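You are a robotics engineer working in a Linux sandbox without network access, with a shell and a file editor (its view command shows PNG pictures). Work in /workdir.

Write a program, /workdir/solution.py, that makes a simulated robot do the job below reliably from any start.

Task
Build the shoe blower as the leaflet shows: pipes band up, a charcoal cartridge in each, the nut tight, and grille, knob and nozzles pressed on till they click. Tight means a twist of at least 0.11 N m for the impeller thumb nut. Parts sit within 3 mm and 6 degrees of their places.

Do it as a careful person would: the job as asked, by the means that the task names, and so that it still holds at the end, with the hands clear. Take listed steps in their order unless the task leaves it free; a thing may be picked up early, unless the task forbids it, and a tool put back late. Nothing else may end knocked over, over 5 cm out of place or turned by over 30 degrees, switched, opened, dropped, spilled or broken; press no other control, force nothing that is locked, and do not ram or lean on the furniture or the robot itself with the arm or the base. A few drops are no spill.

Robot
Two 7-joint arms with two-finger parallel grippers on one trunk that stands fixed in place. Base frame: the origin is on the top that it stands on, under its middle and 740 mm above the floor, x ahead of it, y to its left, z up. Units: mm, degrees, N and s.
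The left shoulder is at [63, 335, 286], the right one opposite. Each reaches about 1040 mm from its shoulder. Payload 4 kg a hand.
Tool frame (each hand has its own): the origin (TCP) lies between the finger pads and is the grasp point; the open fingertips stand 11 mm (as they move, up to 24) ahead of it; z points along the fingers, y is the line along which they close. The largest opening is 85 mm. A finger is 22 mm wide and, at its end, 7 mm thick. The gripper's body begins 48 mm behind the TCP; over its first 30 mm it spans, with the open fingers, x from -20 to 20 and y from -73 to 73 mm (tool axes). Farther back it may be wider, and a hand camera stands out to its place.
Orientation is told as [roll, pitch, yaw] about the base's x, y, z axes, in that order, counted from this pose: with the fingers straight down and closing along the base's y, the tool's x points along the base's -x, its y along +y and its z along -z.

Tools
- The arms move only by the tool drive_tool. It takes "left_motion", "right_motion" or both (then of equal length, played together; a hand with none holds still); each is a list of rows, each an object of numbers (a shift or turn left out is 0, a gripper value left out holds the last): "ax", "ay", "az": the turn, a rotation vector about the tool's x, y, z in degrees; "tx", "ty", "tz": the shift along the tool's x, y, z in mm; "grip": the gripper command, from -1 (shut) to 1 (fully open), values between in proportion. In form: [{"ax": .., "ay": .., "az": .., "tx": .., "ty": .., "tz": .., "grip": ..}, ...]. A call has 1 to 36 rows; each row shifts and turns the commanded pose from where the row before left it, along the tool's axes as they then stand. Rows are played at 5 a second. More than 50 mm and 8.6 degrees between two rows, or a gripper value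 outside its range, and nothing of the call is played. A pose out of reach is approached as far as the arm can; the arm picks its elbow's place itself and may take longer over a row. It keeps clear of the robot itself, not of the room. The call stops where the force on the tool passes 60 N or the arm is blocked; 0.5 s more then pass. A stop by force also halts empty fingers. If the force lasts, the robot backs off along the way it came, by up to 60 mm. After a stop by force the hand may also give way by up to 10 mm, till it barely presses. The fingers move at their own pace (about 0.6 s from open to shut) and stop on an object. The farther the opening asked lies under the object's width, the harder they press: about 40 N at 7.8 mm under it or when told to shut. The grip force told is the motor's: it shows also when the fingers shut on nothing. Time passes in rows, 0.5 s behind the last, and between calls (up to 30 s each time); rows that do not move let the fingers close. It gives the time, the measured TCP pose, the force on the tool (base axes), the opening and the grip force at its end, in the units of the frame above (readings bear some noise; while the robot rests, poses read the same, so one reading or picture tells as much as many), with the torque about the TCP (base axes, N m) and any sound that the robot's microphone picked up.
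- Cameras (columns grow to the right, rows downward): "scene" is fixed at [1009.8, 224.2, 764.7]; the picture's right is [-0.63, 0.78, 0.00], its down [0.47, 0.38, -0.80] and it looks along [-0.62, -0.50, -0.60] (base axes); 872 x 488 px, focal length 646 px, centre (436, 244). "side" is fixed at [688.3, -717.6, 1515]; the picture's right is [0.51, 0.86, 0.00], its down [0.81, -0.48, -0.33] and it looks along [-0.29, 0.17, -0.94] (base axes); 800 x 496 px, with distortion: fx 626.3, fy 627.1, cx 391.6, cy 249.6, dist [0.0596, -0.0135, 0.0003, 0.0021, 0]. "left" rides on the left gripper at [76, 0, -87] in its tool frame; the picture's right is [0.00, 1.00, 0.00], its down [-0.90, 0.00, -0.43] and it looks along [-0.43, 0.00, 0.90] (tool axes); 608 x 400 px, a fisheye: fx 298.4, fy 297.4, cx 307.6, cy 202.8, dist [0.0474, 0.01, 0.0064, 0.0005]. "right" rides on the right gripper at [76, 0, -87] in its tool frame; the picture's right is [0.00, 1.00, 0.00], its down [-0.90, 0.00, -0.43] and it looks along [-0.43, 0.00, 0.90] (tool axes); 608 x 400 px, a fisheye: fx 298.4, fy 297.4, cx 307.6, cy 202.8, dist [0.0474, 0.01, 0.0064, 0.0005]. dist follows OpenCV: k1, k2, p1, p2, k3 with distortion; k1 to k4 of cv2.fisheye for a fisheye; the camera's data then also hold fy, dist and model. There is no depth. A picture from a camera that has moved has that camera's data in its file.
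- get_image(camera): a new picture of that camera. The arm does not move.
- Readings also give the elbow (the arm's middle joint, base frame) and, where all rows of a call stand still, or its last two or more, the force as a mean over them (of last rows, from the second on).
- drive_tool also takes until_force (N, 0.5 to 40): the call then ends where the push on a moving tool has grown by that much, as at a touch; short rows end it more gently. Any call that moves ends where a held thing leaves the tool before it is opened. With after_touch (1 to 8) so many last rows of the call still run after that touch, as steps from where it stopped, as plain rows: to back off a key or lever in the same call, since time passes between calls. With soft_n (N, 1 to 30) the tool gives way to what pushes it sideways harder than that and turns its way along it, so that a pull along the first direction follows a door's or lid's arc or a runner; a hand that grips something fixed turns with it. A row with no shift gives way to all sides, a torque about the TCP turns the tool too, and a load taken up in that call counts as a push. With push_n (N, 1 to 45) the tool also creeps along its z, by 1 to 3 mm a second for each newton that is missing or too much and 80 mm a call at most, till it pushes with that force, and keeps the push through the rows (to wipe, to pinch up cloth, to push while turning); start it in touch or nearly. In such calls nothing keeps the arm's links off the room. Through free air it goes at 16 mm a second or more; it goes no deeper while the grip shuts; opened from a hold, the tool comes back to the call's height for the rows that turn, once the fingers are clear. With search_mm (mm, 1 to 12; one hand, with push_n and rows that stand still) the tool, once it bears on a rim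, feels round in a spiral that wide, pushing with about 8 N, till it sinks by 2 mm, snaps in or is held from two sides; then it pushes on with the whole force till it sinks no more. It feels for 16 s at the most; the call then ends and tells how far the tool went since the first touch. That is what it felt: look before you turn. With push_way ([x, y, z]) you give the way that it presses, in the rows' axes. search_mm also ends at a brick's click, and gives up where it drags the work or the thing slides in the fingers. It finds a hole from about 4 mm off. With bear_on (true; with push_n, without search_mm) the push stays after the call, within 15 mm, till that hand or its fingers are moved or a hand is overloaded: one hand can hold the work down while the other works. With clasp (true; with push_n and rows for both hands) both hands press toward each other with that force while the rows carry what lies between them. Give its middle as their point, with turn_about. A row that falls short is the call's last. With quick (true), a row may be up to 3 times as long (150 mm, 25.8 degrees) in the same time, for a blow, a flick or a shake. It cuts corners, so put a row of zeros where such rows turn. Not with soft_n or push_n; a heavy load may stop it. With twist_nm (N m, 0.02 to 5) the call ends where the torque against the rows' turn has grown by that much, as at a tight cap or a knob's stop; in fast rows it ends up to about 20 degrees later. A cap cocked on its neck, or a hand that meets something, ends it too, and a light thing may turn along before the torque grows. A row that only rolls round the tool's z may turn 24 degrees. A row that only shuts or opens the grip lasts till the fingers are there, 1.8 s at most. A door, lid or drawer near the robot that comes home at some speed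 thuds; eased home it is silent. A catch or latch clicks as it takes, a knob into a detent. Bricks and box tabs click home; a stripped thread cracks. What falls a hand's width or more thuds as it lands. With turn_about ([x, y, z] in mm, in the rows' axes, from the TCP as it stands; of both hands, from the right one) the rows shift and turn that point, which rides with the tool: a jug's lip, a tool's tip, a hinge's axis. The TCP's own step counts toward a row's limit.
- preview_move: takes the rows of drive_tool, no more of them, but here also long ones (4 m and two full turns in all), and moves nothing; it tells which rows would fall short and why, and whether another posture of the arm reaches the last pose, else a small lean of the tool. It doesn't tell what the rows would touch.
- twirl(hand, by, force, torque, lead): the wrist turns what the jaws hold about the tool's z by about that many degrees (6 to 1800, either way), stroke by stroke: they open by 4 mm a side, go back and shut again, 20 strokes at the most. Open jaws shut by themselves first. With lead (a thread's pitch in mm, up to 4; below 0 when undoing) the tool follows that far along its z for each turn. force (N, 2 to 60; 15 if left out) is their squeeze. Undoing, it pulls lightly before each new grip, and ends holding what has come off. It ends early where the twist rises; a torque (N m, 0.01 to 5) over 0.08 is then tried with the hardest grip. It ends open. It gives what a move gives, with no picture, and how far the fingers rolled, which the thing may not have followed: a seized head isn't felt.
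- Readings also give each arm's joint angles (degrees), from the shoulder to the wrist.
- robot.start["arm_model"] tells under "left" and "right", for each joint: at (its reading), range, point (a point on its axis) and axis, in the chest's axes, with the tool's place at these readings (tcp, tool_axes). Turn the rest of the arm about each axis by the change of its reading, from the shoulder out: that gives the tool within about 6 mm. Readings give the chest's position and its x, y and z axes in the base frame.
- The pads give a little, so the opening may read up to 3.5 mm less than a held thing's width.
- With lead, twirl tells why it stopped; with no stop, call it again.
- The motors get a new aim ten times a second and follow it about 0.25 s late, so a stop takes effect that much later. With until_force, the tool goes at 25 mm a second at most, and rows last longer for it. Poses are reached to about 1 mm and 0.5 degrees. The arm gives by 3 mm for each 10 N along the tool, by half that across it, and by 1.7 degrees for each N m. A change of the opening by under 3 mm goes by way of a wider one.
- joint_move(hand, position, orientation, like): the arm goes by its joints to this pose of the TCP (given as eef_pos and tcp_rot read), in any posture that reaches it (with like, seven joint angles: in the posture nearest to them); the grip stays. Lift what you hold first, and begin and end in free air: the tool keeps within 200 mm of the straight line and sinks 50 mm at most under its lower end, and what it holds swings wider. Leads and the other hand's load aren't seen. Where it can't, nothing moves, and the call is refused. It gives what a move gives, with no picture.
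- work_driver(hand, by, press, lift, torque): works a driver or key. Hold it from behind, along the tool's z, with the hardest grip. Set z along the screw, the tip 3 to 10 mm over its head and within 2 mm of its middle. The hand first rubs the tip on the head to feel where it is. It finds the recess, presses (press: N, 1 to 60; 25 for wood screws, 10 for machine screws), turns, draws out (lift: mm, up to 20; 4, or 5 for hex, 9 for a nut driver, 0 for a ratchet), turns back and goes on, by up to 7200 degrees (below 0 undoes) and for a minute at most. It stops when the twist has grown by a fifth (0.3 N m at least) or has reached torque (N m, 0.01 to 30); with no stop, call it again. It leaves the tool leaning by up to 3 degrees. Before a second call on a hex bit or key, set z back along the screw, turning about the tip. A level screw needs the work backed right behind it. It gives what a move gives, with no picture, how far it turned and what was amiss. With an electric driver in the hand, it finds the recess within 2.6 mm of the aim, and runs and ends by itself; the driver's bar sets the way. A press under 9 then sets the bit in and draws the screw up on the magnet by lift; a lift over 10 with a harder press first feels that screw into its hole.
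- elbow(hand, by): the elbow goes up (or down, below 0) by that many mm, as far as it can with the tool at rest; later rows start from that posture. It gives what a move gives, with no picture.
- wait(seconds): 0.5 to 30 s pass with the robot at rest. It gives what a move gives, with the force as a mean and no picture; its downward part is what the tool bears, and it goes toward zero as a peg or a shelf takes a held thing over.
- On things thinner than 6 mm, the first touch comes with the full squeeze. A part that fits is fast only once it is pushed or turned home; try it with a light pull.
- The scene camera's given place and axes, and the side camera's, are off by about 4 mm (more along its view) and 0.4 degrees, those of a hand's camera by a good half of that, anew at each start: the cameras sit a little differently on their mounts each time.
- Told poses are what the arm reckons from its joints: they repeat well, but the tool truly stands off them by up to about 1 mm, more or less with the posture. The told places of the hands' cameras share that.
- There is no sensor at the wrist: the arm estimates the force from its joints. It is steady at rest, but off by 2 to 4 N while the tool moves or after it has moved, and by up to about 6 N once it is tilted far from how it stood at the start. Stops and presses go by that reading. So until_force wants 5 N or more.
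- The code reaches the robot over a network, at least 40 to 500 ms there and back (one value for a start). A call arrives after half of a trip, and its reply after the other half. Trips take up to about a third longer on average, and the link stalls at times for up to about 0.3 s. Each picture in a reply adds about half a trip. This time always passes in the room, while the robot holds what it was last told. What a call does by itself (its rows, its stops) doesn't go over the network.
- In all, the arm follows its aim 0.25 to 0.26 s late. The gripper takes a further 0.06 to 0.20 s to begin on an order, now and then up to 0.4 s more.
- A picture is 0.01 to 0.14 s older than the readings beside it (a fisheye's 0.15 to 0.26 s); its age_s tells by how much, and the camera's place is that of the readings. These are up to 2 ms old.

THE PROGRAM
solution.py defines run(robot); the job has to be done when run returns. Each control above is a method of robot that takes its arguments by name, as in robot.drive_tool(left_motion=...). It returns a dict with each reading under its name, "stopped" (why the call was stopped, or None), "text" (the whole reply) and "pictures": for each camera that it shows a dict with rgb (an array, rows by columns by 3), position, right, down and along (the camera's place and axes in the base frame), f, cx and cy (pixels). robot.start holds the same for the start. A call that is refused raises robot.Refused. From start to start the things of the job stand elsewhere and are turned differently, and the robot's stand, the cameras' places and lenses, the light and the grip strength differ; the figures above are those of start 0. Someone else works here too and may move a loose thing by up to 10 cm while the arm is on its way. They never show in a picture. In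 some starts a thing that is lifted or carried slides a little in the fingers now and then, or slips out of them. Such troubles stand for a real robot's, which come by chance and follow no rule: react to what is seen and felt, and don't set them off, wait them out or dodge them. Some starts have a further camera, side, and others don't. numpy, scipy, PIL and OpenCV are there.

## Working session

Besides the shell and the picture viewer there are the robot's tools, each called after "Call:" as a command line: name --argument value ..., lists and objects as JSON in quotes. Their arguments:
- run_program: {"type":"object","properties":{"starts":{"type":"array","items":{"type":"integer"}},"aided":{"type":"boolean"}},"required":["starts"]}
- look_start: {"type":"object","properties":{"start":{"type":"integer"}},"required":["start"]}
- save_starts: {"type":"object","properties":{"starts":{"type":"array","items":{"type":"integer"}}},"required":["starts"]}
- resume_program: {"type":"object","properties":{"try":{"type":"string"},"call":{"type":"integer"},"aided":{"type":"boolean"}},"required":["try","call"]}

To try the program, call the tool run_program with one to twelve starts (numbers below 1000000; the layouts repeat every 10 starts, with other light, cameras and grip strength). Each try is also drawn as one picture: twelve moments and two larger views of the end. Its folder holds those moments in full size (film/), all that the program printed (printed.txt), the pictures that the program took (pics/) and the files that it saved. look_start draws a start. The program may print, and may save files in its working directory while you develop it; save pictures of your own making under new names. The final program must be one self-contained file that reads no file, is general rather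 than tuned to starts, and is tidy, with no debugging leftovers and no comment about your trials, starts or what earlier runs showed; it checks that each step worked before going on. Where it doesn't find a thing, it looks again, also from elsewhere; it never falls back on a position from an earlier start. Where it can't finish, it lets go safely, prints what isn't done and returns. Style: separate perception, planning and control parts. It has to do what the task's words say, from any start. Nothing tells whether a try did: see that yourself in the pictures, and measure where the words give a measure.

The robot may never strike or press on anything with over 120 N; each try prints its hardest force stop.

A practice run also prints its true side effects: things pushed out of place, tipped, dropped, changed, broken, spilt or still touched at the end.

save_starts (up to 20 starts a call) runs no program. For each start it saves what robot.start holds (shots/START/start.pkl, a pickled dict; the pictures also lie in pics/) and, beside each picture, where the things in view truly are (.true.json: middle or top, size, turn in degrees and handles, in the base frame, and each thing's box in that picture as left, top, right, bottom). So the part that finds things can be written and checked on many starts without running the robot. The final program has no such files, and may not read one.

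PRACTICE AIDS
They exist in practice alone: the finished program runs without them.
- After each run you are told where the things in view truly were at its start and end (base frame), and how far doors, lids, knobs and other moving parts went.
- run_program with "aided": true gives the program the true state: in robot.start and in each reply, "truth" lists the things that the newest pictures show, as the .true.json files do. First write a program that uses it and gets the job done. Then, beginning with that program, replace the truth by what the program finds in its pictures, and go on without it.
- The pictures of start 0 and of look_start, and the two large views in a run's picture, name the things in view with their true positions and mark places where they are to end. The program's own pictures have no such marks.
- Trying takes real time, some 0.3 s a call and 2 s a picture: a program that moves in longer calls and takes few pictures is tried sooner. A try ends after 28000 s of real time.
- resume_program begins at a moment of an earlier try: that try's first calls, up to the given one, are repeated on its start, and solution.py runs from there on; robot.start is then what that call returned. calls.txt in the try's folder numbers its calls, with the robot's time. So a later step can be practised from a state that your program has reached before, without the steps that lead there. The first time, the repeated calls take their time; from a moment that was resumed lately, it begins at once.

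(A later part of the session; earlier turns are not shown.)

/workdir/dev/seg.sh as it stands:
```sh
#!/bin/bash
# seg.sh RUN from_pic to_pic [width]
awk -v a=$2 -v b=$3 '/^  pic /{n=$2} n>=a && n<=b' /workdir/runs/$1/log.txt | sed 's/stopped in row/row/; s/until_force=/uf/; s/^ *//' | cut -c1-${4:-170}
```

```bash
cd /workdir; cat src/20_perception.py
```

```text
# --------------------------------------------------------------- Perception

BLOOM = 0.55     # pixels by which a burnt-out surface spreads over its edge


def ramp(x, low, high):
    return np.clip((x - low) / (high - low), 0.0, 1.0)


def circle(count):
    return toward(np.arange(count) * 360.0 / count)


class View:
    """One picture of a hand's fisheye camera, with the camera's geometry."""

    def __init__(self, picture, mount, wood):
        self.rgb, self.wood = picture["rgb"], wood
        self.focal = np.array([picture["f"], picture["fy"]])
        self.centre = np.array([picture["cx"], picture["cy"]])
        self.dist = np.array(picture["dist"])
        self.told_at = np.array(picture["position"], float)
        axes = np.column_stack([picture[name] for name in ("right", "down", "along")])
        self.told_axes = Rotation.from_matrix(axes).as_matrix()
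        self.remount(mount)
        self.free = np.zeros(self.rgb.shape[:2], np.uint8)
        self.free[4:-4, 4:-4] = 1
        self.cover = np.full(self.free.shape, -np.inf, np.float32)     # how high a point has to be to show

    def remount(self, mount):
        """Corrects the told place of the camera by a shift and a turn in its own axes."""
        self.at = self.told_at + self.told_axes @ mount[:3]
        self.axes = self.told_axes @ Rotation.from_rotvec(mount[3:], degrees=True).as_matrix()

    def _stretch(self, angle):
        return 1.0 + sum(k * angle ** (2 * n + 2) for n, k in enumerate(self.dist))

    def project(self, points):
        seen = (points - self.at) @ self.axes
        side = np.hypot(seen[..., 0], seen[..., 1]) + 1e-9
        angle = np.arctan2(side, seen[..., 2])
        return seen[..., :2] * (angle * self._stretch(angle) / side)[..., None] * self.focal + self.centre

    def rays(self, pixels):
        flat = (pixels - self.centre) / self.focal
        side = angle = np.linalg.norm(flat, axis=-1) + 1e-9
        for _ in range(6):
            angle = side / self._stretch(angle)
        return np.column_stack([flat * (np.sin(angle) / side)[:, None], np.cos(angle)]) @ self.axes.T

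    def lift(self, pixels, z):
        """Where the rays of these pixels come down to the height z."""
        rays = self.rays(pixels)
        return self.at + rays * ((z - self.at[2]) / np.minimum(rays[:, 2], -1e-3))[:, None]

    def _paint(self, image, points, value, margin):
        hull = cv2.convexHull(np.clip(self.project(points), -2000, 2000).astype(np.int32))
        cv2.fillConvexPoly(image, hull, value)
        cv2.polylines(image, [hull], True, value, 2 * margin)

    def hide(self, points):
        """Takes the outline round these points out of use."""
        self._paint(self.free, points, 0, 3)

    def hide_behind(self, columns):
        """Takes what lies in these upright cylinders, or behind them, out of use."""
        discs = [(z, x, y, radius) for x, y, radius, bottom, top in columns for z in np.linspace(bottom, top, 20)]
        for z, x, y, radius in sorted(discs):
            self._paint(self.cover, (x, y, z) + radius * circle(16), z, 1)

    def hide_hand(self, at, axes, opening):
        for corners in gripper_shapes(opening):
            self.hide(at + corners @ axes.T)

    def hide_part(self, kind, foot, axes):
        self.hide(foot + np.vstack([radius * circle(24) + z * UP for radius, z in kind.profile]) @ axes.T)

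    def read(self, image, points):
        """The image's values at these points, nan where it does not show them."""
        u, v = np.moveaxis(np.rint(self.project(points)).astype(int), -1, 0)
        u, v = np.clip(u, 0, image.shape[1] - 1), np.clip(v, 0, image.shape[0] - 1)
        return np.where((self.free[v, u] > 0) & (points[..., 2] > self.cover[v, u]), image[v, u], np.nan)

    @cached_property
    def tones(self):
        """Logarithms of red over green, of blue over green and of green."""
        logs = np.log(cv2.GaussianBlur(self.rgb.astype(np.float32), (0, 0), 0.7) + 3)
        return np.dstack([logs[..., 0] - logs[..., 1], logs[..., 2] - logs[..., 1], logs[..., 1]])

    @cached_property
    def colours(self):
        """How far each pixel has each colour, judged against the table's wood."""
        red, blue, light = np.moveaxis(self.tones - self.wood, -1, 0)
        maps = {"red": ramp(red, 0.1, 0.22),
                "yellow": ramp(0.3 * ramp(self.rgb[..., 1], 245.0, 252.0) - blue, 0.2, 0.32) * ramp(light, 0.1, 0.3),
                "teal": ramp(-red, 0.33, 0.45) * ramp(-blue, -0.5, -0.4) * ramp(-self.tones[..., 0], 0.08, 0.16)}
        plain = 1 - np.max(list(maps.values()), axis=0)
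        maps["grey"] = plain * np.maximum(ramp(2.06 * blue - 1.76 * red, 0.5, 0.8), ramp(-light, 0.8, 1.1))
        maps["dark"] = maps["grey"] * (1 - ramp(light, 0.15, 0.35))
        maps["pale"] = maps["grey"] * ramp(light, 0.0, 0.2)
        maps["wood"] = plain - maps["grey"]
        return maps

    @cached_property
    def glare(self):
        """How far each pixel is burnt out."""
        return cv2.GaussianBlur(ramp(self.rgb, 240.0, 252.0).mean(-1).astype(np.float32), (0, 0), 0.7)

    @cached_property
    def grain(self):
        return np.abs(cv2.Laplacian(self.tones[..., 2].copy(), cv2.CV_32F))

    @cached_property
    def slopes(self):
        """The picture's slopes to the right and downward, raised where it is dark."""
        smooth = cv2.GaussianBlur(self.rgb.astype(np.float32), (0, 0), 0.7)
        gain = np.sqrt(138 / (cv2.GaussianBlur(smooth.mean(-1), (0, 0), 6) + 10))[..., None]
        return [cv2.Scharr(smooth, cv2.CV_32F, dx, 1 - dx, scale=1 / 32) * gain for dx in (1, 0)]

    @cached_property
    def texture(self):
        """The way that the edges run at each pixel, whichever side is the brighter."""
        du, dv = self.slopes
        doubled = np.dstack([(du ** 2 - dv ** 2).mean(-1), (2 * du * dv).mean(-1)])
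        size = np.sqrt(np.linalg.norm(doubled, axis=-1, keepdims=True)) + 4
        return doubled * np.minimum(size, 12) / size ** 2

    def edge_strength(self, pixels, normals, steps):
        """Strength of the edges across the normals, for pixels given as edges by samples by 2."""
        grid = pixels.astype(np.float32)
        du, dv = (cv2.remap(slope, grid, None, cv2.INTER_CUBIC) for slope in self.slopes)
        across = du * normals[:, None, :1] + dv * normals[:, None, 1:]
        sizes, signs = np.abs(steps)[:, None], np.sign(steps)[:, None]
        return np.select([sizes == BRIGHTER, sizes == REDDER],
                         [signs * across.mean(-1), signs * (across[..., 0] - across[..., 1])],
                         np.sqrt((across ** 2).mean(-1)))


def wood_tone(views):
    """The table's colour, from the brown pixels around the robot's foot."""
    grid = np.stack(np.meshgrid(np.arange(0, 450, 6.0), np.arange(-600, 600, 6.0), 0.0), -1).reshape(-1, 3)
    tones = np.vstack([np.column_stack([view.read(view.tones[..., k], grid) for k in range(3)])
                       for view in views])
    brown = tones[tones[:, 0] - tones[:, 1] > 0.3]
    if len(brown) < 200:
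        raise Trouble("the table is not in view")
    return np.median(brown, axis=0)


def share(values, unseen=0.0):
    """Mean over the last axis, with a given value for what is not seen."""
    return np.where(np.isnan(values), unseen, values).mean(-1)


def blocked(eye, points, columns):
    """Which of the points are hidden from the eye by upright cylinders."""
    hidden = np.zeros(len(points), bool)
    rays = eye - points
    for x, y, radius, bottom, top in columns:
        first, last = (np.clip((z - points[:, 2]) / rays[:, 2], 0, 1) for z in (bottom, top))
        offset = (x, y) - points[:, :2]
        nearest = (offset * rays[:, :2]).sum(1) / ((rays[:, :2] ** 2).sum(1) + 1e-9)
        miss = offset - np.clip(nearest, first, last)[:, None] * rays[:, :2]
        hidden |= (last > first + 1e-3) & (np.linalg.norm(miss, axis=1) < radius + 1.5)
    return hidden


# An outline is an array of edge samples in a thing's own frame. Each row holds
# the point, the tangent, the outward normal and the step that the picture makes outward.

def edge_rows(points, tangents, normals, step):
    return np.column_stack([points, np.broadcast_to(tangents, points.shape),
                            np.broadcast_to(normals, points.shape), np.full(len(points), step)])


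def ring_edge(xy, radius, z, step):
    normals = circle(int(np.clip(3 * radius, 16, 60)))
    return edge_rows(point(xy, z) + radius * normals, np.cross(UP, normals), normals, step)


def facing(edge, eye):
    """Which samples have their outer side toward the eye."""
    return ((eye - edge[:, :3]) * edge[:, 6:9]).sum(1) > 0


def part_outline(kind, eye, sunk=0.0, narrowed=1.0):
    """The edges that a part shows to an eye, above the height sunk: its contour, its rims and its bands."""
    normals = circle(int(np.clip(4 * kind.radius, 48, 80)))
    radii, heights = np.array([(0, 0), *kind.profile, (0, kind.height)]).T
    front = np.diff(heights) * ((normals @ eye)[:, None] - radii[1:]) > np.diff(radii) * (eye[2] - heights[1:])
    side, corner = np.nonzero(front[:, :-1] != front[:, 1:])
    edges = [edge_rows(radii[corner + 1, None] * normals[side] + heights[corner + 1, None] * UP,
                       np.cross(UP, normals[side]), normals[side], ANY)]
    if gap(eye, (0, 0)) > kind.radius + 8:
        aside = np.degrees(np.arccos(kind.radius / gap(eye, (0, 0))))
        wall = np.outer(np.arange(3, kind.shoulder - 2, 4.0), UP)
        edges += [edge_rows(kind.radius * normal + wall, UP, normal, ANY)
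                  for normal in toward(bearing(eye) + np.array([aside, -aside]))]
    if eye[2] > kind.height + 30:
        edges += [ring_edge((0, 0), radius, kind.height - depth, step) for radius, depth, step in kind.rims]
    if eye[2] < -30:
        edges += [ring_edge((0, 0), radius, depth, step) for radius, depth, step in kind.sole]
    for z, step in kind.bands:
        band = ring_edge((0, 0), kind.radius, z, step)
        band = band[facing(band, eye - 15 * band[:, 6:9])]
        edges.append(edge_rows(band[:, :3], band[:, 3:6], -UP, step))
    edges = np.vstack(edges)
    edges[:, [1, 4]] *= narrowed
    return edges[edges[:, 2] >= sunk]


def base_outline(columns, eye):
    """The edges that the base shows to an eye; columns are the parts mounted on it."""
    ring = ring_edge(FAN, RING_RADIUS, RING_Z, BRIGHTER)
    ring_foot = ring_edge(FAN, RING_RADIUS, DECK_Z + 0.3, BRIGHTER)
    edges = [ring[~facing(ring, eye)], ring_foot[facing(ring_foot, eye)],
             ring_edge(FAN, 24.75, DECK_Z + 0.3, BRIGHTER)]
    for axis in (0, 1):
        for side in (-1, 1):
            normal, tangent = side * np.eye(3)[axis], np.eye(3)[1 - axis]
            along = np.arange(8 - DECK_HALF[1 - axis], DECK_HALF[1 - axis] - 8, 4.0)
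            points = normal * (DECK_HALF[axis] - 1.0) + along[:, None] * tangent + (DECK_Z - 2.5) * UP
            edge = edge_rows(points, tangent, normal, DARKER)
            edges.append(edge[~facing(edge, eye + 12 * normal)])
    edges = np.vstack(edges)
    edges = [edges[~blocked(eye, edges[:, :3], [(*xy, SOCKET_RADIUS, DECK_Z, SOCKET_Z) for xy in SOCKETS])]]
    for xy in SOCKETS:
        hole = ring_edge(xy, 12.3, DECK_Z, BRIGHTER)
        mouth = hole[:, :3] + (eye - hole[:, :3]) * (SOCKET_Z - DECK_Z) / (eye[2] - DECK_Z)
        edges += [hole[np.linalg.norm(mouth[:, :2] - xy, axis=1) < SOCKET_BORE - 1.5],
                  ring_edge(xy, SOCKET_BORE, SOCKET_Z, BRIGHTER)]
    edges = np.vstack(edges)
    return edges[~blocked(eye, edges[:, :3], columns)]


@dataclass
class Fit:
    at: np.ndarray
    axes: np.ndarray
    mount: np.ndarray
    support: float       # share of the outline in view that lies on an edge
    seen: float          # share of the outline that is in view

    @property
    def as_base(self):
        return Base(point(self.at, 0), bearing(self.axes[:, 0]))


def pictured(view, outline, at, axes):
    """The pixels of an outline in this pose, and the way that leads outward across it at each."""
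    points, tangents, normals = at + outline[:, :3] @ axes.T, outline[:, 3:6] @ axes.T, outline[:, 6:9] @ axes.T
    pixels = view.project(points)
    across = (view.project(points + 0.2 * tangents) - pixels)[:, ::-1] * (1, -1)
    across /= np.linalg.norm(across, axis=1, keepdims=True) + 1e-12
    return pixels, across * np.sign((across * (view.project(points + 0.2 * normals) - pixels)).sum(1))[:, None]


def trace(view, outline, at, axes, reach):
    """Looks for an outline's edges within reach pixels of where they are due.

    Returns the samples that have one, its pixels, the way across it, and how many samples are in view.
    """
    outline = outline[~np.isnan(view.read(view.free, at + outline[:, :3] @ axes.T))]
    if len(outline) == 0:
        return outline, np.zeros((0, 2)), np.zeros((0, 2)), 0
    pixels, across = pictured(view, outline, at, axes)
    steps = np.arange(-reach - 0.5, reach + 0.51, 0.5)
    strength = view.edge_strength(pixels[:, None] + steps[:, None] * across[:, None], across, outline[:, 9])
    before, here, after = strength[:, :-2], strength[:, 1:-1], strength[:, 2:]
    peaks = np.where((here >= before) & (here > after), here, 0)
    row, best = np.arange(len(outline)), (peaks * (1 - 0.5 * (steps[1:-1] / reach) ** 2)).argmax(1)
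    a, b, c = before[row, best], here[row, best], after[row, best]
    shift = steps[1:-1][best] + 0.25 * (a - c) / np.minimum(a - 2 * b + c, -1e-6)
    found = peaks[row, best] > 3.0
    sides = pixels[:, None] + (shift[:, None] + (-2.5, 2.5))[..., None] * across[:, None]
    shift += BLOOM * np.diff(cv2.remap(view.glare, sides.astype(np.float32), None, cv2.INTER_LINEAR))[:, 0]
    return outline[found], (pixels + shift[:, None] * across)[found], across[found], len(outline)


def fit(views, outline_of, at, axes, spread, reaches, mount=None):
    """Fits a thing's pose to its edges in the views, and the camera's mount too if one is given.

    spread tells how far it may be shifted along each of its axes and turned about each; 0 fixes that.
    """
    spread = np.r_[spread, np.zeros(6) if mount is None else (3, 3, 3, 0.3, 0.3, 0.3)]
    state, loose = np.r_[np.zeros(6), np.zeros(6) if mount is None else mount], np.flatnonzero(spread)

    def posed(values):
        return at + axes @ values[:3], axes @ turn("xyz", values[3:6])

    def misfit(values):
        (origin, frame), errors = posed(values), []
        for view, (samples, pixels, across, _) in zip(views, traces):
            if mount is not None:
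                view.remount(values[6:])
            errors.append(((view.project(origin + samples[:, :3] @ frame.T) - pixels) * across).sum(1))
        return np.concatenate(errors)

    for reach in reaches:
        origin, frame = posed(state)
        outlines = [outline_of((view.at - origin) @ frame) for view in views]
        traces = [trace(view, outline, origin, frame, reach) for view, outline in zip(views, outlines)]
        for _ in range(3):
            errors = misfit(state)
            slopes = np.column_stack([(misfit(state + 1e-3 * np.eye(12)[k]) - errors) / 1e-3 for k in loose])
            weights = 1 / (1 + (errors / (0.25 * reach)) ** 2) ** 2
            prior = 1 / spread[loose] ** 2
            state[loose] -= np.linalg.solve(slopes.T @ (slopes * weights[:, None]) + np.diag(prior),
                                            slopes.T @ (weights * errors) + prior * state[loose])
        errors = misfit(state)
    shown = sum(count for *_, count in traces)
    return Fit(*posed(state), state[6:], (np.abs(errors) < 0.7).sum() / max(shown, 1),
               shown / max(sum(map(len, outlines)), 1))


def top_face(kind, feet):
    """Points all over the tops of parts that stand at these places."""
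    return (feet[:, None] + (0.6 * kind.shoulder + 0.4 * kind.height) * UP
            + np.vstack([radius * circle(16) for radius in kind.face]))


def near_wall(view, kind, feet, heights):
    """Points at these heights on the side that parts at these places turn to the camera."""
    way = (view.at - feet) * (1, 1, 0)
    return (feet + kind.radius * way / np.linalg.norm(way, axis=1, keepdims=True))[:, None] + np.outer(heights, UP)


def band_shows(view, feet):
    """How clearly pipes at these places have their band at the upper end."""
    return share(view.read(view.colours["teal"], near_wall(view, PIPE, feet, np.linspace(106, 110, 5))))


def colour_match(view, kind, feet):
    """How well the colours on and around each of these places suit a part that stands there."""
    around, own, faces = circle(16), view.colours[kind.colour], top_face(kind, feet)
    face, tops = share(view.read(own, faces)), faces.mean(1, keepdims=True)
    margin = 2.0 + 0.008 * np.linalg.norm(view.at - tops, axis=2, keepdims=True)
    nearer = (view.at - feet) @ around.T > kind.radius + margin[..., 0]
    beyond = np.where(nearer[..., None], feet[:, None], tops) + (kind.radius + margin) * around
    on_wood = share(view.read(view.colours["wood"], beyond), 0.3)
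    overhead = np.linalg.norm((view.at - feet)[:, :2], axis=1) - kind.radius < 0.25 * (view.at[2] - tops[:, 0, 2])
    if kind is PIPE:
        band = band_shows(view, feet)
        body = share(view.read(own, near_wall(view, kind, feet, (30, 50, 70, 90, 100, 122))), 0.7)
        return face * np.where(overhead, np.maximum(ramp(on_wood, 0.2, 0.6), band), ramp(band, 0, 0.5) * body)
    if kind is CARTRIDGE:
        light = np.nan_to_num(view.read(view.tones[..., 2], near_wall(view, kind, feet, (34.5, 36, 37.5, 22))))
        face = face * np.where(overhead, 0.8, ramp(light[:, :3].max(1) - light[:, 3], 0.3, 0.6))
    if kind is NOZZLE:
        face = face * (1 - ramp(np.median(np.nan_to_num(view.read(view.grain, faces)), axis=1), 0.045, 0.09))
    return face * (1 - share(view.read(own, beyond), 0.3)) * ramp(on_wood, 0.15, 0.55)


def strongest(view, outline_of, at, axes, shifts, tilts=(0.0,)):
    """Of these shifts along a thing's axes and tilts about its y, the pose with the strongest edges."""
    outline = outline_of((view.at - at) @ axes)
    _, across = pictured(view, outline, at, axes)
    waist, poses = outline[:, 2].mean() * UP, []
    shifts = np.array(list(product(*shifts)), float) @ axes.T
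    for tilt in tilts:
        frame = axes @ turn("y", tilt)
        feet = at + (axes - frame) @ waist + shifts
        points = feet + (outline[:, :3] @ frame.T)[:, None]
        strength = view.edge_strength(view.project(points), across, outline[:, 9])
        scores = np.nansum(np.sqrt(np.clip(strength, 0, 25)) * view.read(view.free, points), axis=0)
        poses.append((scores.max(), feet[scores.argmax()], frame))
    return max(poses, key=lambda pose: pose[0])[1:]


def measure_part(view, kind, at, reach, sunk=0.0):
    """Fits an upright part that stands within reach of this foot."""
    outline, steps = partial(part_outline, kind, sunk=sunk), np.linspace(-reach, reach, 15)
    at, axes = strongest(view, outline, at, np.eye(3), (steps, steps, [0]))
    return fit([view], outline, at, axes, (10, 10, 0.3, 0, 0, 0), (2.5, 1.5, 1.5))


def shows_part(view, kind, foot, within):
    """Whether a view shows a mounted part with its foot here, both by its edges and by its colour."""
    found = measure_part(view, kind, foot, 4.5, kind.sunk)
    coloured = share(view.read(view.colours[kind.colour], top_face(kind, foot[None])))[0]
    return found.support > 0.45 and coloured > 0.5 and gap(found.at, foot) < within


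class Hold:
    """A part in the fingers, whose y lies along their closing. It is followed from picture to picture."""

    def __init__(self, kind, view, foot, axes, opening):
        self.kind, self.origin, self.opening = kind, foot, opening
        model = partial(part_outline, kind, narrowed=opening / (2 * kind.radius) if kind.squash else 1.0)
        foot, axes = strongest(view, model, foot, axes, (np.linspace(-1.5, 1.5, 11), np.linspace(-2.4, 2.4, 17), [0]))
        found = fit([view], model, foot, axes, (5, 5, 0.3, 0, 0, 0), (2.5, 1.5, 1.5))
        self.edges, pixels, _, _ = trace(view, model((view.at - found.at) @ axes), found.at, axes, 1.5)
        depths = np.linalg.norm(found.at + self.edges[:, :3] @ axes.T - view.at, axis=1, keepdims=True)
        self.edges[:, :3] = (view.at + depths * view.rays(pixels) - found.at) @ axes
        self._keep(view, found)

    def outline(self, _eye):
        """Its edges just as they showed when it was gripped."""
        return self.edges

    @property
    def tilt(self):
        """How far its top leans toward the camera's side."""
        return np.degrees(np.arctan2(-self.axes[2, 0], self.axes[2, 2]))

    def _keep(self, view, found):
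        """Keeps its pose in a view and its looks in the picture, and takes it out of that view."""
        self.foot, self.axes = found.at, found.axes
        self.in_view = (found.at - view.at) @ view.axes, view.axes.T @ found.axes
        free = view.free.copy()
        view.hide_part(self.kind, self.foot, self.axes)
        self.pixels = np.nonzero(free[:-8] > view.free[:-8])
        self.looks = view.texture[self.pixels]

    def _shifted(self, view):
        """Whether it looks more like itself two or more pixels up or down the picture."""
        (rows, columns), shifts = self.pixels, np.arange(-8, 9)
        likeness = (view.texture[rows + shifts[:, None], columns] * self.looks).sum((1, 2))
        return abs(shifts[likeness.argmax()]) >= 2

    def track(self, view):
        """Finds the part in a new view, where it may have slid or tilted, and takes it out of that view."""
        self.foot, self.axes = view.at + view.axes @ self.in_view[0], view.axes @ self.in_view[1]
        best = fit([view], self.outline, self.foot, self.axes, (0.01, 0.01, 0, 0, 0, 0), (1.5,))
        if self._shifted(view) or (self.kind is PIPE and best.support < 0.75):
            along, down, none = np.arange(-12, 12, 0.5), np.arange(-16, 8, 0.8), np.zeros(1)
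            for xs, tilts in ((none, none), (along, none), (along, np.arange(-24, 25, 2))):
                foot, axes = strongest(view, self.outline, self.foot, self.axes, (xs, none, down), tilts)
                slid = fit([view], self.outline, foot, axes, (xs.max(), 2, 5, 0, tilts.max(), 0), (2.5, 1.5, 1.5))
                best = slid if slid.support > max(best.support + 0.15, 0.5) else best
            self._keep(view, best)
        else:
            view.hide_part(self.kind, self.foot, self.axes)


def find_kind(view, kind):
    """The parts of one kind that a view shows upright, as they are laid out."""
    rows, columns = np.nonzero(view.free[::2, ::2])
    feet = view.lift(2.0 * np.column_stack([columns, rows]), kind.foot + kind.shoulder) - kind.shoulder * UP
    drop = view.at[2] - kind.foot - kind.height
    feet = feet[np.linalg.norm((feet - view.at)[:, :2], axis=1) < 1.3 * drop]
    probes = feet[:, None] + kind.shoulder * UP + kind.face[-1] * circle(6)
    feet = feet[share(view.read(view.colours[kind.colour], probes)) > 0.55]
    scores = colour_match(view, kind, feet)
    parts = []
    for _ in range(12):
        if len(feet) == 0 or scores.max() < 0.45:
            break
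        at, score = feet[scores.argmax()], scores.max()
        scores = scores * (np.linalg.norm(feet - at, axis=1) > kind.radius)
        found = measure_part(view, kind, at, 4.5)
        if found.support > 0.35 and found.seen > 0.7:
            parts.append(Part(kind, point(found.at, kind.foot), 2 * score * min(found.support + 0.3, 1) - 1))
    return parts


def find_parts(view, base, columns):
    """The upright parts that a view shows beside the base; each spot goes to the kind that suits it best."""
    kept = []
    for part in sorted((p for kind in KINDS for p in find_kind(view, kind)), key=lambda p: -p.score):
        top = part.at + part.kind.shoulder * UP
        sight = np.linspace(top, view.at, 100)
        covered = blocked(view.at, np.array([top, top + 3 * UP]), columns + [p.column for p in kept]).any()
        if part.score > 0 and not covered and base.distance(sight).min() > 0 and base.distance(part.at) > 5:
            kept.append(part)
    return kept


def search_base(view):
    """The likeliest place of the base in a view: a pale oblong with a dark fan on it."""
    cell, half = 3.0, 260
    steps = cell * np.arange(-half, half + 1)
    grid = np.stack(np.meshgrid(view.at[0] + steps, view.at[1] + steps, 0.0), -1)[:, :, 0]
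    pale = view.read(view.colours["pale"], grid + DECK_Z * UP)
    clear = np.fmax(1 - pale, 1 - view.read(view.colours["pale"], grid))
    maps = [np.nan_to_num(2 * layer - 1).astype(np.float32) for layer in (pale, clear, 1 - pale)]
    corners = np.array([(1, 1), (-1, 1), (-1, -1), (1, -1), (1, 1)])

    def border(grow):
        ends = corners * (DECK_HALF + grow)
        return np.vstack([np.linspace(a, b, int(gap(a, b) / 16), endpoint=False) for a, b in zip(ends, ends[1:])])

    probes = [np.vstack([border(-6), np.add(FAN, 43 * circle(16)[:, :2])]), border(5),
              FAN + np.vstack([18 * circle(8), 31 * circle(8)])[:, :2]]
    span = half - 62
    window = slice(half - span, half + span + 1)
    best, best_score = None, -np.inf
    for yaw in np.arange(0, 360, 3.0):
        score = np.zeros((2 * span + 1,) * 2, np.float32)
        for layer, spots, weight in zip(maps, probes, (1.0, 1.0, 0.5)):
            for dx, dy in np.rint(spots @ turn("z", yaw)[:2, :2].T / cell).astype(int):
                score += layer[window.start + dy:window.stop + dy,
                               window.start + dx:window.stop + dx] * (weight / len(spots))
        if score.max() > best_score:
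            row, column = np.unravel_index(score.argmax(), score.shape)
            best, best_score = Base(grid[window, window][row, column], yaw), score.max()
    return best


def measure_base(view, base, columns, rough=False):
    """Fits the base, which stands near this place and carries these columns. A rough fit forgives the mount."""
    outline, steps = partial(base_outline, columns), np.arange(-15, 15.1, 1.5)
    at, axes = strongest(view, outline, base.at, turn("z", base.yaw), (steps, steps, [0]))
    spread = (50, 50, 5, 0.5, 0.5, 20) if rough else (50, 50, 0.5, 0, 0, 20)
    return fit([view], outline, at, axes, spread, (7.0, 4.0, 2.0, 1.5))


def measure_mount(views, base):
    """Fits the bare base and the camera's mount to views from all round."""
    apparent = [measure_base(view, base, []) for view in views]
    middle = point(np.mean([seen.at for seen in apparent], axis=0), 0)
    shift = np.mean([point(middle - seen.at, 0) @ view.axes for view, seen in zip(views, apparent)], axis=0)
    return fit(views, partial(base_outline, []), middle, apparent[0].axes, (50, 50, 0.5, 0, 0, 20),
               (7.0, 4.0, 2.0, 1.5), np.r_[shift, 0, 0, 0])
```

```bash
cd /workdir; dev/seg.sh 026_start87 19 24 200 | head -50; echo; dev/seg.sh 026_start81 45 48 200 | head -30; cat dev/spy.py | head -120
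```

```text
pic 19 call 43
note nut(696,-315)1.0 | lacks ['nut-1']
MOUNT_PART nut (-45.0, -38.0)
FETCH nut (-45.0, -38.0)
RETRIEVE
FIND_LOST
GUESSES
t94 13rows -> [ 640.5 -316.5  189.8] h-54 l-0.0 F[-1.5, 1.0, 2.2] Tz-0.03 op85.1/0.0 [  8  42  13  66  -9  72 -48]  
pic 20 call 45
t99 18rows -> [ 640.  -316.7  189.4] h56 l0.3 F[-0.4, 1.8, 0.3] Tz0.03 op85.1/0.1 [ -4  43 -12  65   8  72  49]  
pic 21 call 47
measured stray nut[ 696. -315.    6.] t180 b0 f-0.0 | guess [ 696. -315.    6.] <nut [697.0, -314.0] z0.0 t0>
note nut(696,-315)1.0 car(464,-442)-1.0 | lacks ['nut-1']
note nut(696,-315)2.0 car(463,-433)0.2 | lacks ['nut-1', 'car-1']
STAND_UP stray nut[ 696. -315.    6.] t180 b0 f-0.0
FIRST_IN_REACH [336] 
preview True pose[ 696. -315.   26.]h1l-2 roll -0
t106 14rows -> [ 695.5 -314.2   76.5] h1 l-2.1 F[-1.0, 0.6, 0.4] Tz0.0 op35.5/0.0 [ 1 54  0 62  0 61  0]  
FIRST_IN_REACH [] 
!! TROUBLE Missing the fallen nut cannot be stood up
FAILED nut
LEAVE
t108 1rows -> [ 695.4 -314.2   76.7] h1 l-2.1 F[-0.8, 0.4, -0.2] Tz0.0 op49.6/0.1 [ 1 54  0 62  0 61  0]  
t111 13rows -> [ 460.2 -330.9  330.4] h-0 l-0.0 F[0.9, 2.0, -1.9] Tz-0.12 op85.1/0.0 [ 0 12  0 87  0 79  0]  
CHOOSE pipe (-39.0, 47.8)
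plan pipe@[138. -89.] pose[138. -89. 129.]h102l0 roll 30
t116 17rows -> [137.8 -90.6 219.6] h102 l0.1 F[0.5, -0.9, -1.2] Tz0.08 op85.1/0.1  
pic 22 call 53
note pip(87,-50)2.0 pip(139,-89)1.0 pip(190,-128)2.0 car(326,47)2.0 noz(255,38)2.0 noz(197,1)2.0 noz(249,-61)2.0 car(318,-31)1.9 nut(179,-393)0.0 | lacks ['nut-2', 'car-1']
MOUNT_PART pipe (-39.0, 47.8)
FETCH pipe (-39.0, 47.8)
RETRIEVE
FIND_LOST
GUESSES
t120 15rows -> [139.2 -88.8 285.6] h17 l-0.0 F[-1.7, -1.2, -0.7] Tz-0.11 op85.1/0.0 [ 23  -6 -42 115  -4  69 -46]  
pic 23 call 55
t125 17rows -> [139.1 -88.9 285.9] h126 l0.2 F[0.1, 0.0, 0.8] Tz-0.18 op85.1/0.0 [ 35  -5 -32 114  -3  70  60]  
pic 24 call 57
measured stray pipe[139. -89.  75.] t180 b-180 f10.3 | guess [139. -89.  75.] <pipe [139.0, -88.0] z10.0 t0>
note pip(138,-89)1.0 gri(411,-369)2.0 | lacks ['nut-2', 'car-1']
note pip(139,-89)2.0 | lacks ['nut-2', 'car-1']
STAND_UP stray pipe[139. -89.  75.] t180 b-180 f10.3
FIRST_IN_REACH [125] 
preview True pose[139. -90. 101.]h107l-2 roll 35
t133 9rows -> [139.4 -89.9 151.6] h107 l-2.0 F[-0.2, 1.3, -0.1] Tz0.05 op46.4/0.1 [ 37   8 -36 133   6  37  28]  
FIRST_IN_REACH [] 
!! TROUBLE Missing the fallen pipe cannot be stood up
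FAILED pipe
LEAVE
t134 1rows -> [139.1 -89.8 151.9] h107 l-2.0 F[-0.3, 1.2, -0.4] Tz0.08 op60.5/0.1 [ 37   8 -36 133   6  37  28]  

pic 45 call 188
note pip(117,-53)1.0 pip(131,-117)2.0 pip(145,-181)2.0 car(428,22)2.0 car(414,-95)2.0 noz(221,25)2.0 noz(319,-77)2.0 noz(231,-78)2.0 car(461,-66)2.0 | lacks ['nut-1']
MOUNT_PART pipe (-39.0, 47.8)
FETCH pipe (-39.0, 47.8)
RETRIEVE
FIND_LOST
GUESSES
t378 11rows -> [117.5 -53.4 286.5] h23 l-0.1 F[0.9, -0.5, 1.2] Tz-0.12 op85.1/0.0 [ 37   0 -39 111   0  69 -53]  
pic 46 call 190
t383 16rows -> [117.8 -53.6 285.7] h133 l0.2 F[1.8, -0.6, 1.0] Tz-0.06 op85.1/0.0 [ 37   0 -39 111   0  69  56]  
pic 47 call 192
measured stray pipe[117. -53.  74.] t180 b-180 f9.5 | guess [117. -53.  75.] <pipe [117.0, -52.0] z10.0 t0>
note pip(117,-53)1.0 | lacks ['nut-1']
note pip(117,-53)2.0 | lacks ['nut-1']
STAND_UP stray pipe[117. -53.  74.] t180 b-180 f9.5
FIRST_IN_REACH [119] 
preview True pose[116. -53. 100.]h-34l-2 roll -112
t395 29rows -> [115.6 -51.6 150.7] h-34 l-1.8 F[-0.7, -0.4, 1.5] Tz-0.03 op46.4/0.2 [  46   15  -41  126   17   43 -132]  
FIRST_IN_REACH [] 
!! TROUBLE Missing the fallen pipe cannot be stood up
FAILED pipe
LEAVE
t396 1rows -> [115.7 -51.7 150.8] h-34 l-1.8 F[-0.7, -0.9, 0.8] Tz-0.13 op60.5/0.0 [  46   15  -41  126   17   43 -132]  
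t402 22rows -> [ 458.8 -332.3  329.9] h-0 l0.1 F[0.9, 0.9, 0.8] Tz-0.08 op85.1/0.0 [-13  13 -16  87   3  79  -3]  
LEAVE
t403 1rows -> [ 458.7 -331.4  330. ] h-0 l0.1 F[0.6, 0.6, 0.2] Tz-0.06 op85.1/0.1  
t404 2rows -> [ 460.7 -329.8  330. ] h0 l0.1 F[-0.3, -2.0, 2.0] Tz-0.11 op85.1/0.0  
END real 470 cpu 32 pics 47


# ---- development logging
import pickle as _pk, time as _tm, traceback as _tb, os as _os
np.set_printoptions(precision=2, suppress=True, linewidth=220)
_LOG = open('log.txt', 'w'); _S = dict(n=0, truth=[], b=None, quiet=0, calls=0, t0=_tm.time())
def _log(*a): print(*a, file=_LOG, flush=True)
def _wrap(owner, name, after=None, before=None):
    g = globals()
    f = g[name] if owner is None else getattr(owner, name)
    def w(*a, **k):
        if before: before(*a, **k)
        r = f(*a, **k)
        if after: after(r, *a, **k)
        return r
    if owner is None: g[name] = w
    else: setattr(owner, name, w)
def _nm(x):
    if isinstance(x, Kind): return x.name
    if isinstance(x, Part): return f'{x.kind.name}@{x.at[:2].round(0)}'
    if isinstance(x, Pose): return f'pose{x.at.round(0)}h{x.heading:.0f}l{x.lean:.0f}'
    if isinstance(x, Stray): return f'stray {x.kind.name}{x.middle.round(0)} t{x.tilt:.0f} b{bearing(x.axis):.0f} f{x.floor:.1f}'
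    if callable(x): return ''
    if isinstance(x, View): return 'view'
    if isinstance(x, list) and (len(x) > 9 or x and isinstance(x[0], tuple)): return f'[{len(x)}]'
    if isinstance(x, (list, tuple)) and x and isinstance(x[0], (Kind, Part, Pose)): return '[' + ','.join(map(_nm, x)) + ']'
    return str(x)
_play = Arm.play
def _aplay(self, rows, **k):
    try: return _play(self, rows, **k)
    finally:
        r = self.reading; p = self.pose
        what = f'{len(rows)}rows' + ''.join(f' {a}={v}' for a, v in k.items())
        st = (r['stopped'] or '').split(';')[0].replace('(right hand)', '').replace('the force on the tool changed by as much as was asked', 'FORCE')
        _log(f"    t{r['clock']:.0f} {what} -> {self.at} h{p.heading:.0f} l{p.lean:.1f} F{self.read('ft_force')} Tz{self.read('torque')[2]} op{self.read('opening')}/{self.read('grasp_force')}", *([np.array(self.read('joint angles')).astype(int)] if _S['b'].lost else []), st, r.get('heard') or '')
        if 'short' in r['text'] or 'reach' in r['text']: _log('    TEXT', [l for l in r['text'].split('\n') if 'short' in l or 'reach' in l], self.read('joint angles'))
Arm.play = _aplay
_wrap(Arm, 'twist', lambda r, a, t: _log(f"    TWIST {t} -> {r} rolled {a.reading.get('fingers rolled')} strokes {a.reading.get('strokes')} {a.reading['stopped']} {a.at} h{a.pose.heading:.0f} op{a.read('opening')}", a.reading.get('heard') or ''))
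_wrap(Arm, 'clasp', lambda r, a, o: _log(f"    clasped op{a.read('opening')}/{a.read('grasp_force')}"))
class _Robot:
    def __init__(s, r): s.r = r
    def __getattr__(s, n):
        _S['calls'] += n in ('drive_tool', 'twirl', 'joint_move', 'wait', 'elbow', 'preview_move')
        return getattr(s.r, n)
    def get_image(s, **k):
        _S['calls'] += 1
        r = s.r.get_image(**k); _S['n'] += 1; _S['truth'] = r.get('truth', []); b = _S['b']
        h = b.hold
        _pk.dump(dict(pic=r['pictures']['right'], at=b.arm.at, axes=b.arm.axes, op=b.arm.read('opening'), truth=_S['truth'], mount=b.mount, wood=b.wood,
                      base=b.bench.base and (b.bench.base.at, b.bench.base.yaw), mounted=b.bench.mounted,
                      hold=h and (h.kind.name, h.in_view, h.opening)), open(f"v{_S['n']:03d}.pkl", 'wb'))
        _log(f"  pic {_S['n']} call {_S['calls']}")
        return r
def _fit(f): return f'{f.at} s{f.support:.2f} v{f.seen:.2f}'
def _true(at, r=25):
    ts = [t for t in _S['truth'] if gap(t['centre'], at) < r and t['name'] != 'blower base']
    return ' '.join(f"<{t['name'].split()[-1]} {t['centre'][:2]} z{t['foot_top_z'][0]} t{t['tilt']}>" for t in ts)
def _q(d):
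    def f(*a, **k): _S['quiet'] += d
    return f
_wrap(None, 'find_kind', before=_q(1), after=_q(-1))
_wrap(None, 'measure_part', lambda r, v, kind, at, *a, **k: _S['quiet'] or _log('      part', kind.name, _fit(r), 'off', r.at - at, _true(at)))
_track = Hold.track
def _htrack(h, v):
    foot, axes = v.at + v.axes @ h.in_view[0], v.axes @ h.in_view[1]; _track(h, v); d = (h.foot - foot) @ axes
    _log('      held', h.foot, f'tilt {h.tilt:.1f}', f'SLID {d}' if np.abs(d).max() > .05 else '', _true(h.foot, 8))
Hold.track = _htrack
_wrap(Hold, '__init__', lambda r, h, kind, v, foot, axes, op: _log('      grip', h.foot, 'off', (h.foot - foot) @ axes, len(h.edges)))
_wrap(None, 'measure_base', lambda r, v, b, c, **k: _log('      base', _fit(r), f'yaw {r.as_base.yaw:.2f} off', r.at[:2] - b.at[:2]))
_wrap(None, 'measure_mount', lambda r, v, b: _log('      mount', _fit(r), r.mount))
_wrap(Bench, 'note', lambda r, s, v: _log('      note', *[f'{p.kind.name[:3]}({p.at[0]:.0f},{p.at[1]:.0f}){p.score:.1f}' for p in r], '| lacks', [k.name[:3] + str(s.lacks(k)) for k in KINDS if s.lacks(k)]))
_wrap(None, 'plan_grasp', lambda r, reach, *a: _log('      plan', _nm(r[0]), _nm(r[1]), f'roll {r[1].heading - reach.outward(r[1].at):.0f}'))
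_wrap(None, 'measure_stray', lambda r, v, g: _log('      measured', _nm(r), '| guess', g.middle.round(0), _true(g.middle if r is None else r.middle, 30)))
for _n in ('spot_strays', 'comb_deck'): _wrap(None, _n, lambda r, *a, _n=_n, **k: _log('      spotted', _n, *[m.middle.round(0) for m in r[:3]]))
_wrap(Arm, 'reaches', lambda r, a, p: _log('      preview', r, _nm(p[-1]), f'roll {p[-1].heading - a.reach.outward(p[-1].at):.0f}'))
for _n, _f in list(vars(Builder).items()):
    if callable(_f) and _n not in ('look', 'look_from', 'look_past_known', 'lookouts', 'check_base', '__init__', 'mouth_in', 'shows', 'push_home', 'attempt'):
        _wrap(Builder, _n, before=lambda s, *a, _n=_n, **k: _log(_n.upper(), *map(_nm, a)))
_wrap(Builder, '__init__', before=lambda s, r: _S.update(b=s))
_ti = Trouble.__init__
Trouble.__init__ = lambda s, *a: (_log('!! TROUBLE', type(s).__name__, *a), _ti(s, *a))[1]
_run = run
def run(robot):
    try: _run(_Robot(robot))
    except Exception: _log(_tb.format_exc()); print(_tb.format_exc()[-150:])
    _log('END real', round(_tm.time() - _S['t0']), 'cpu', round(_tm.process_time()), 'pics', _S['n'])
```

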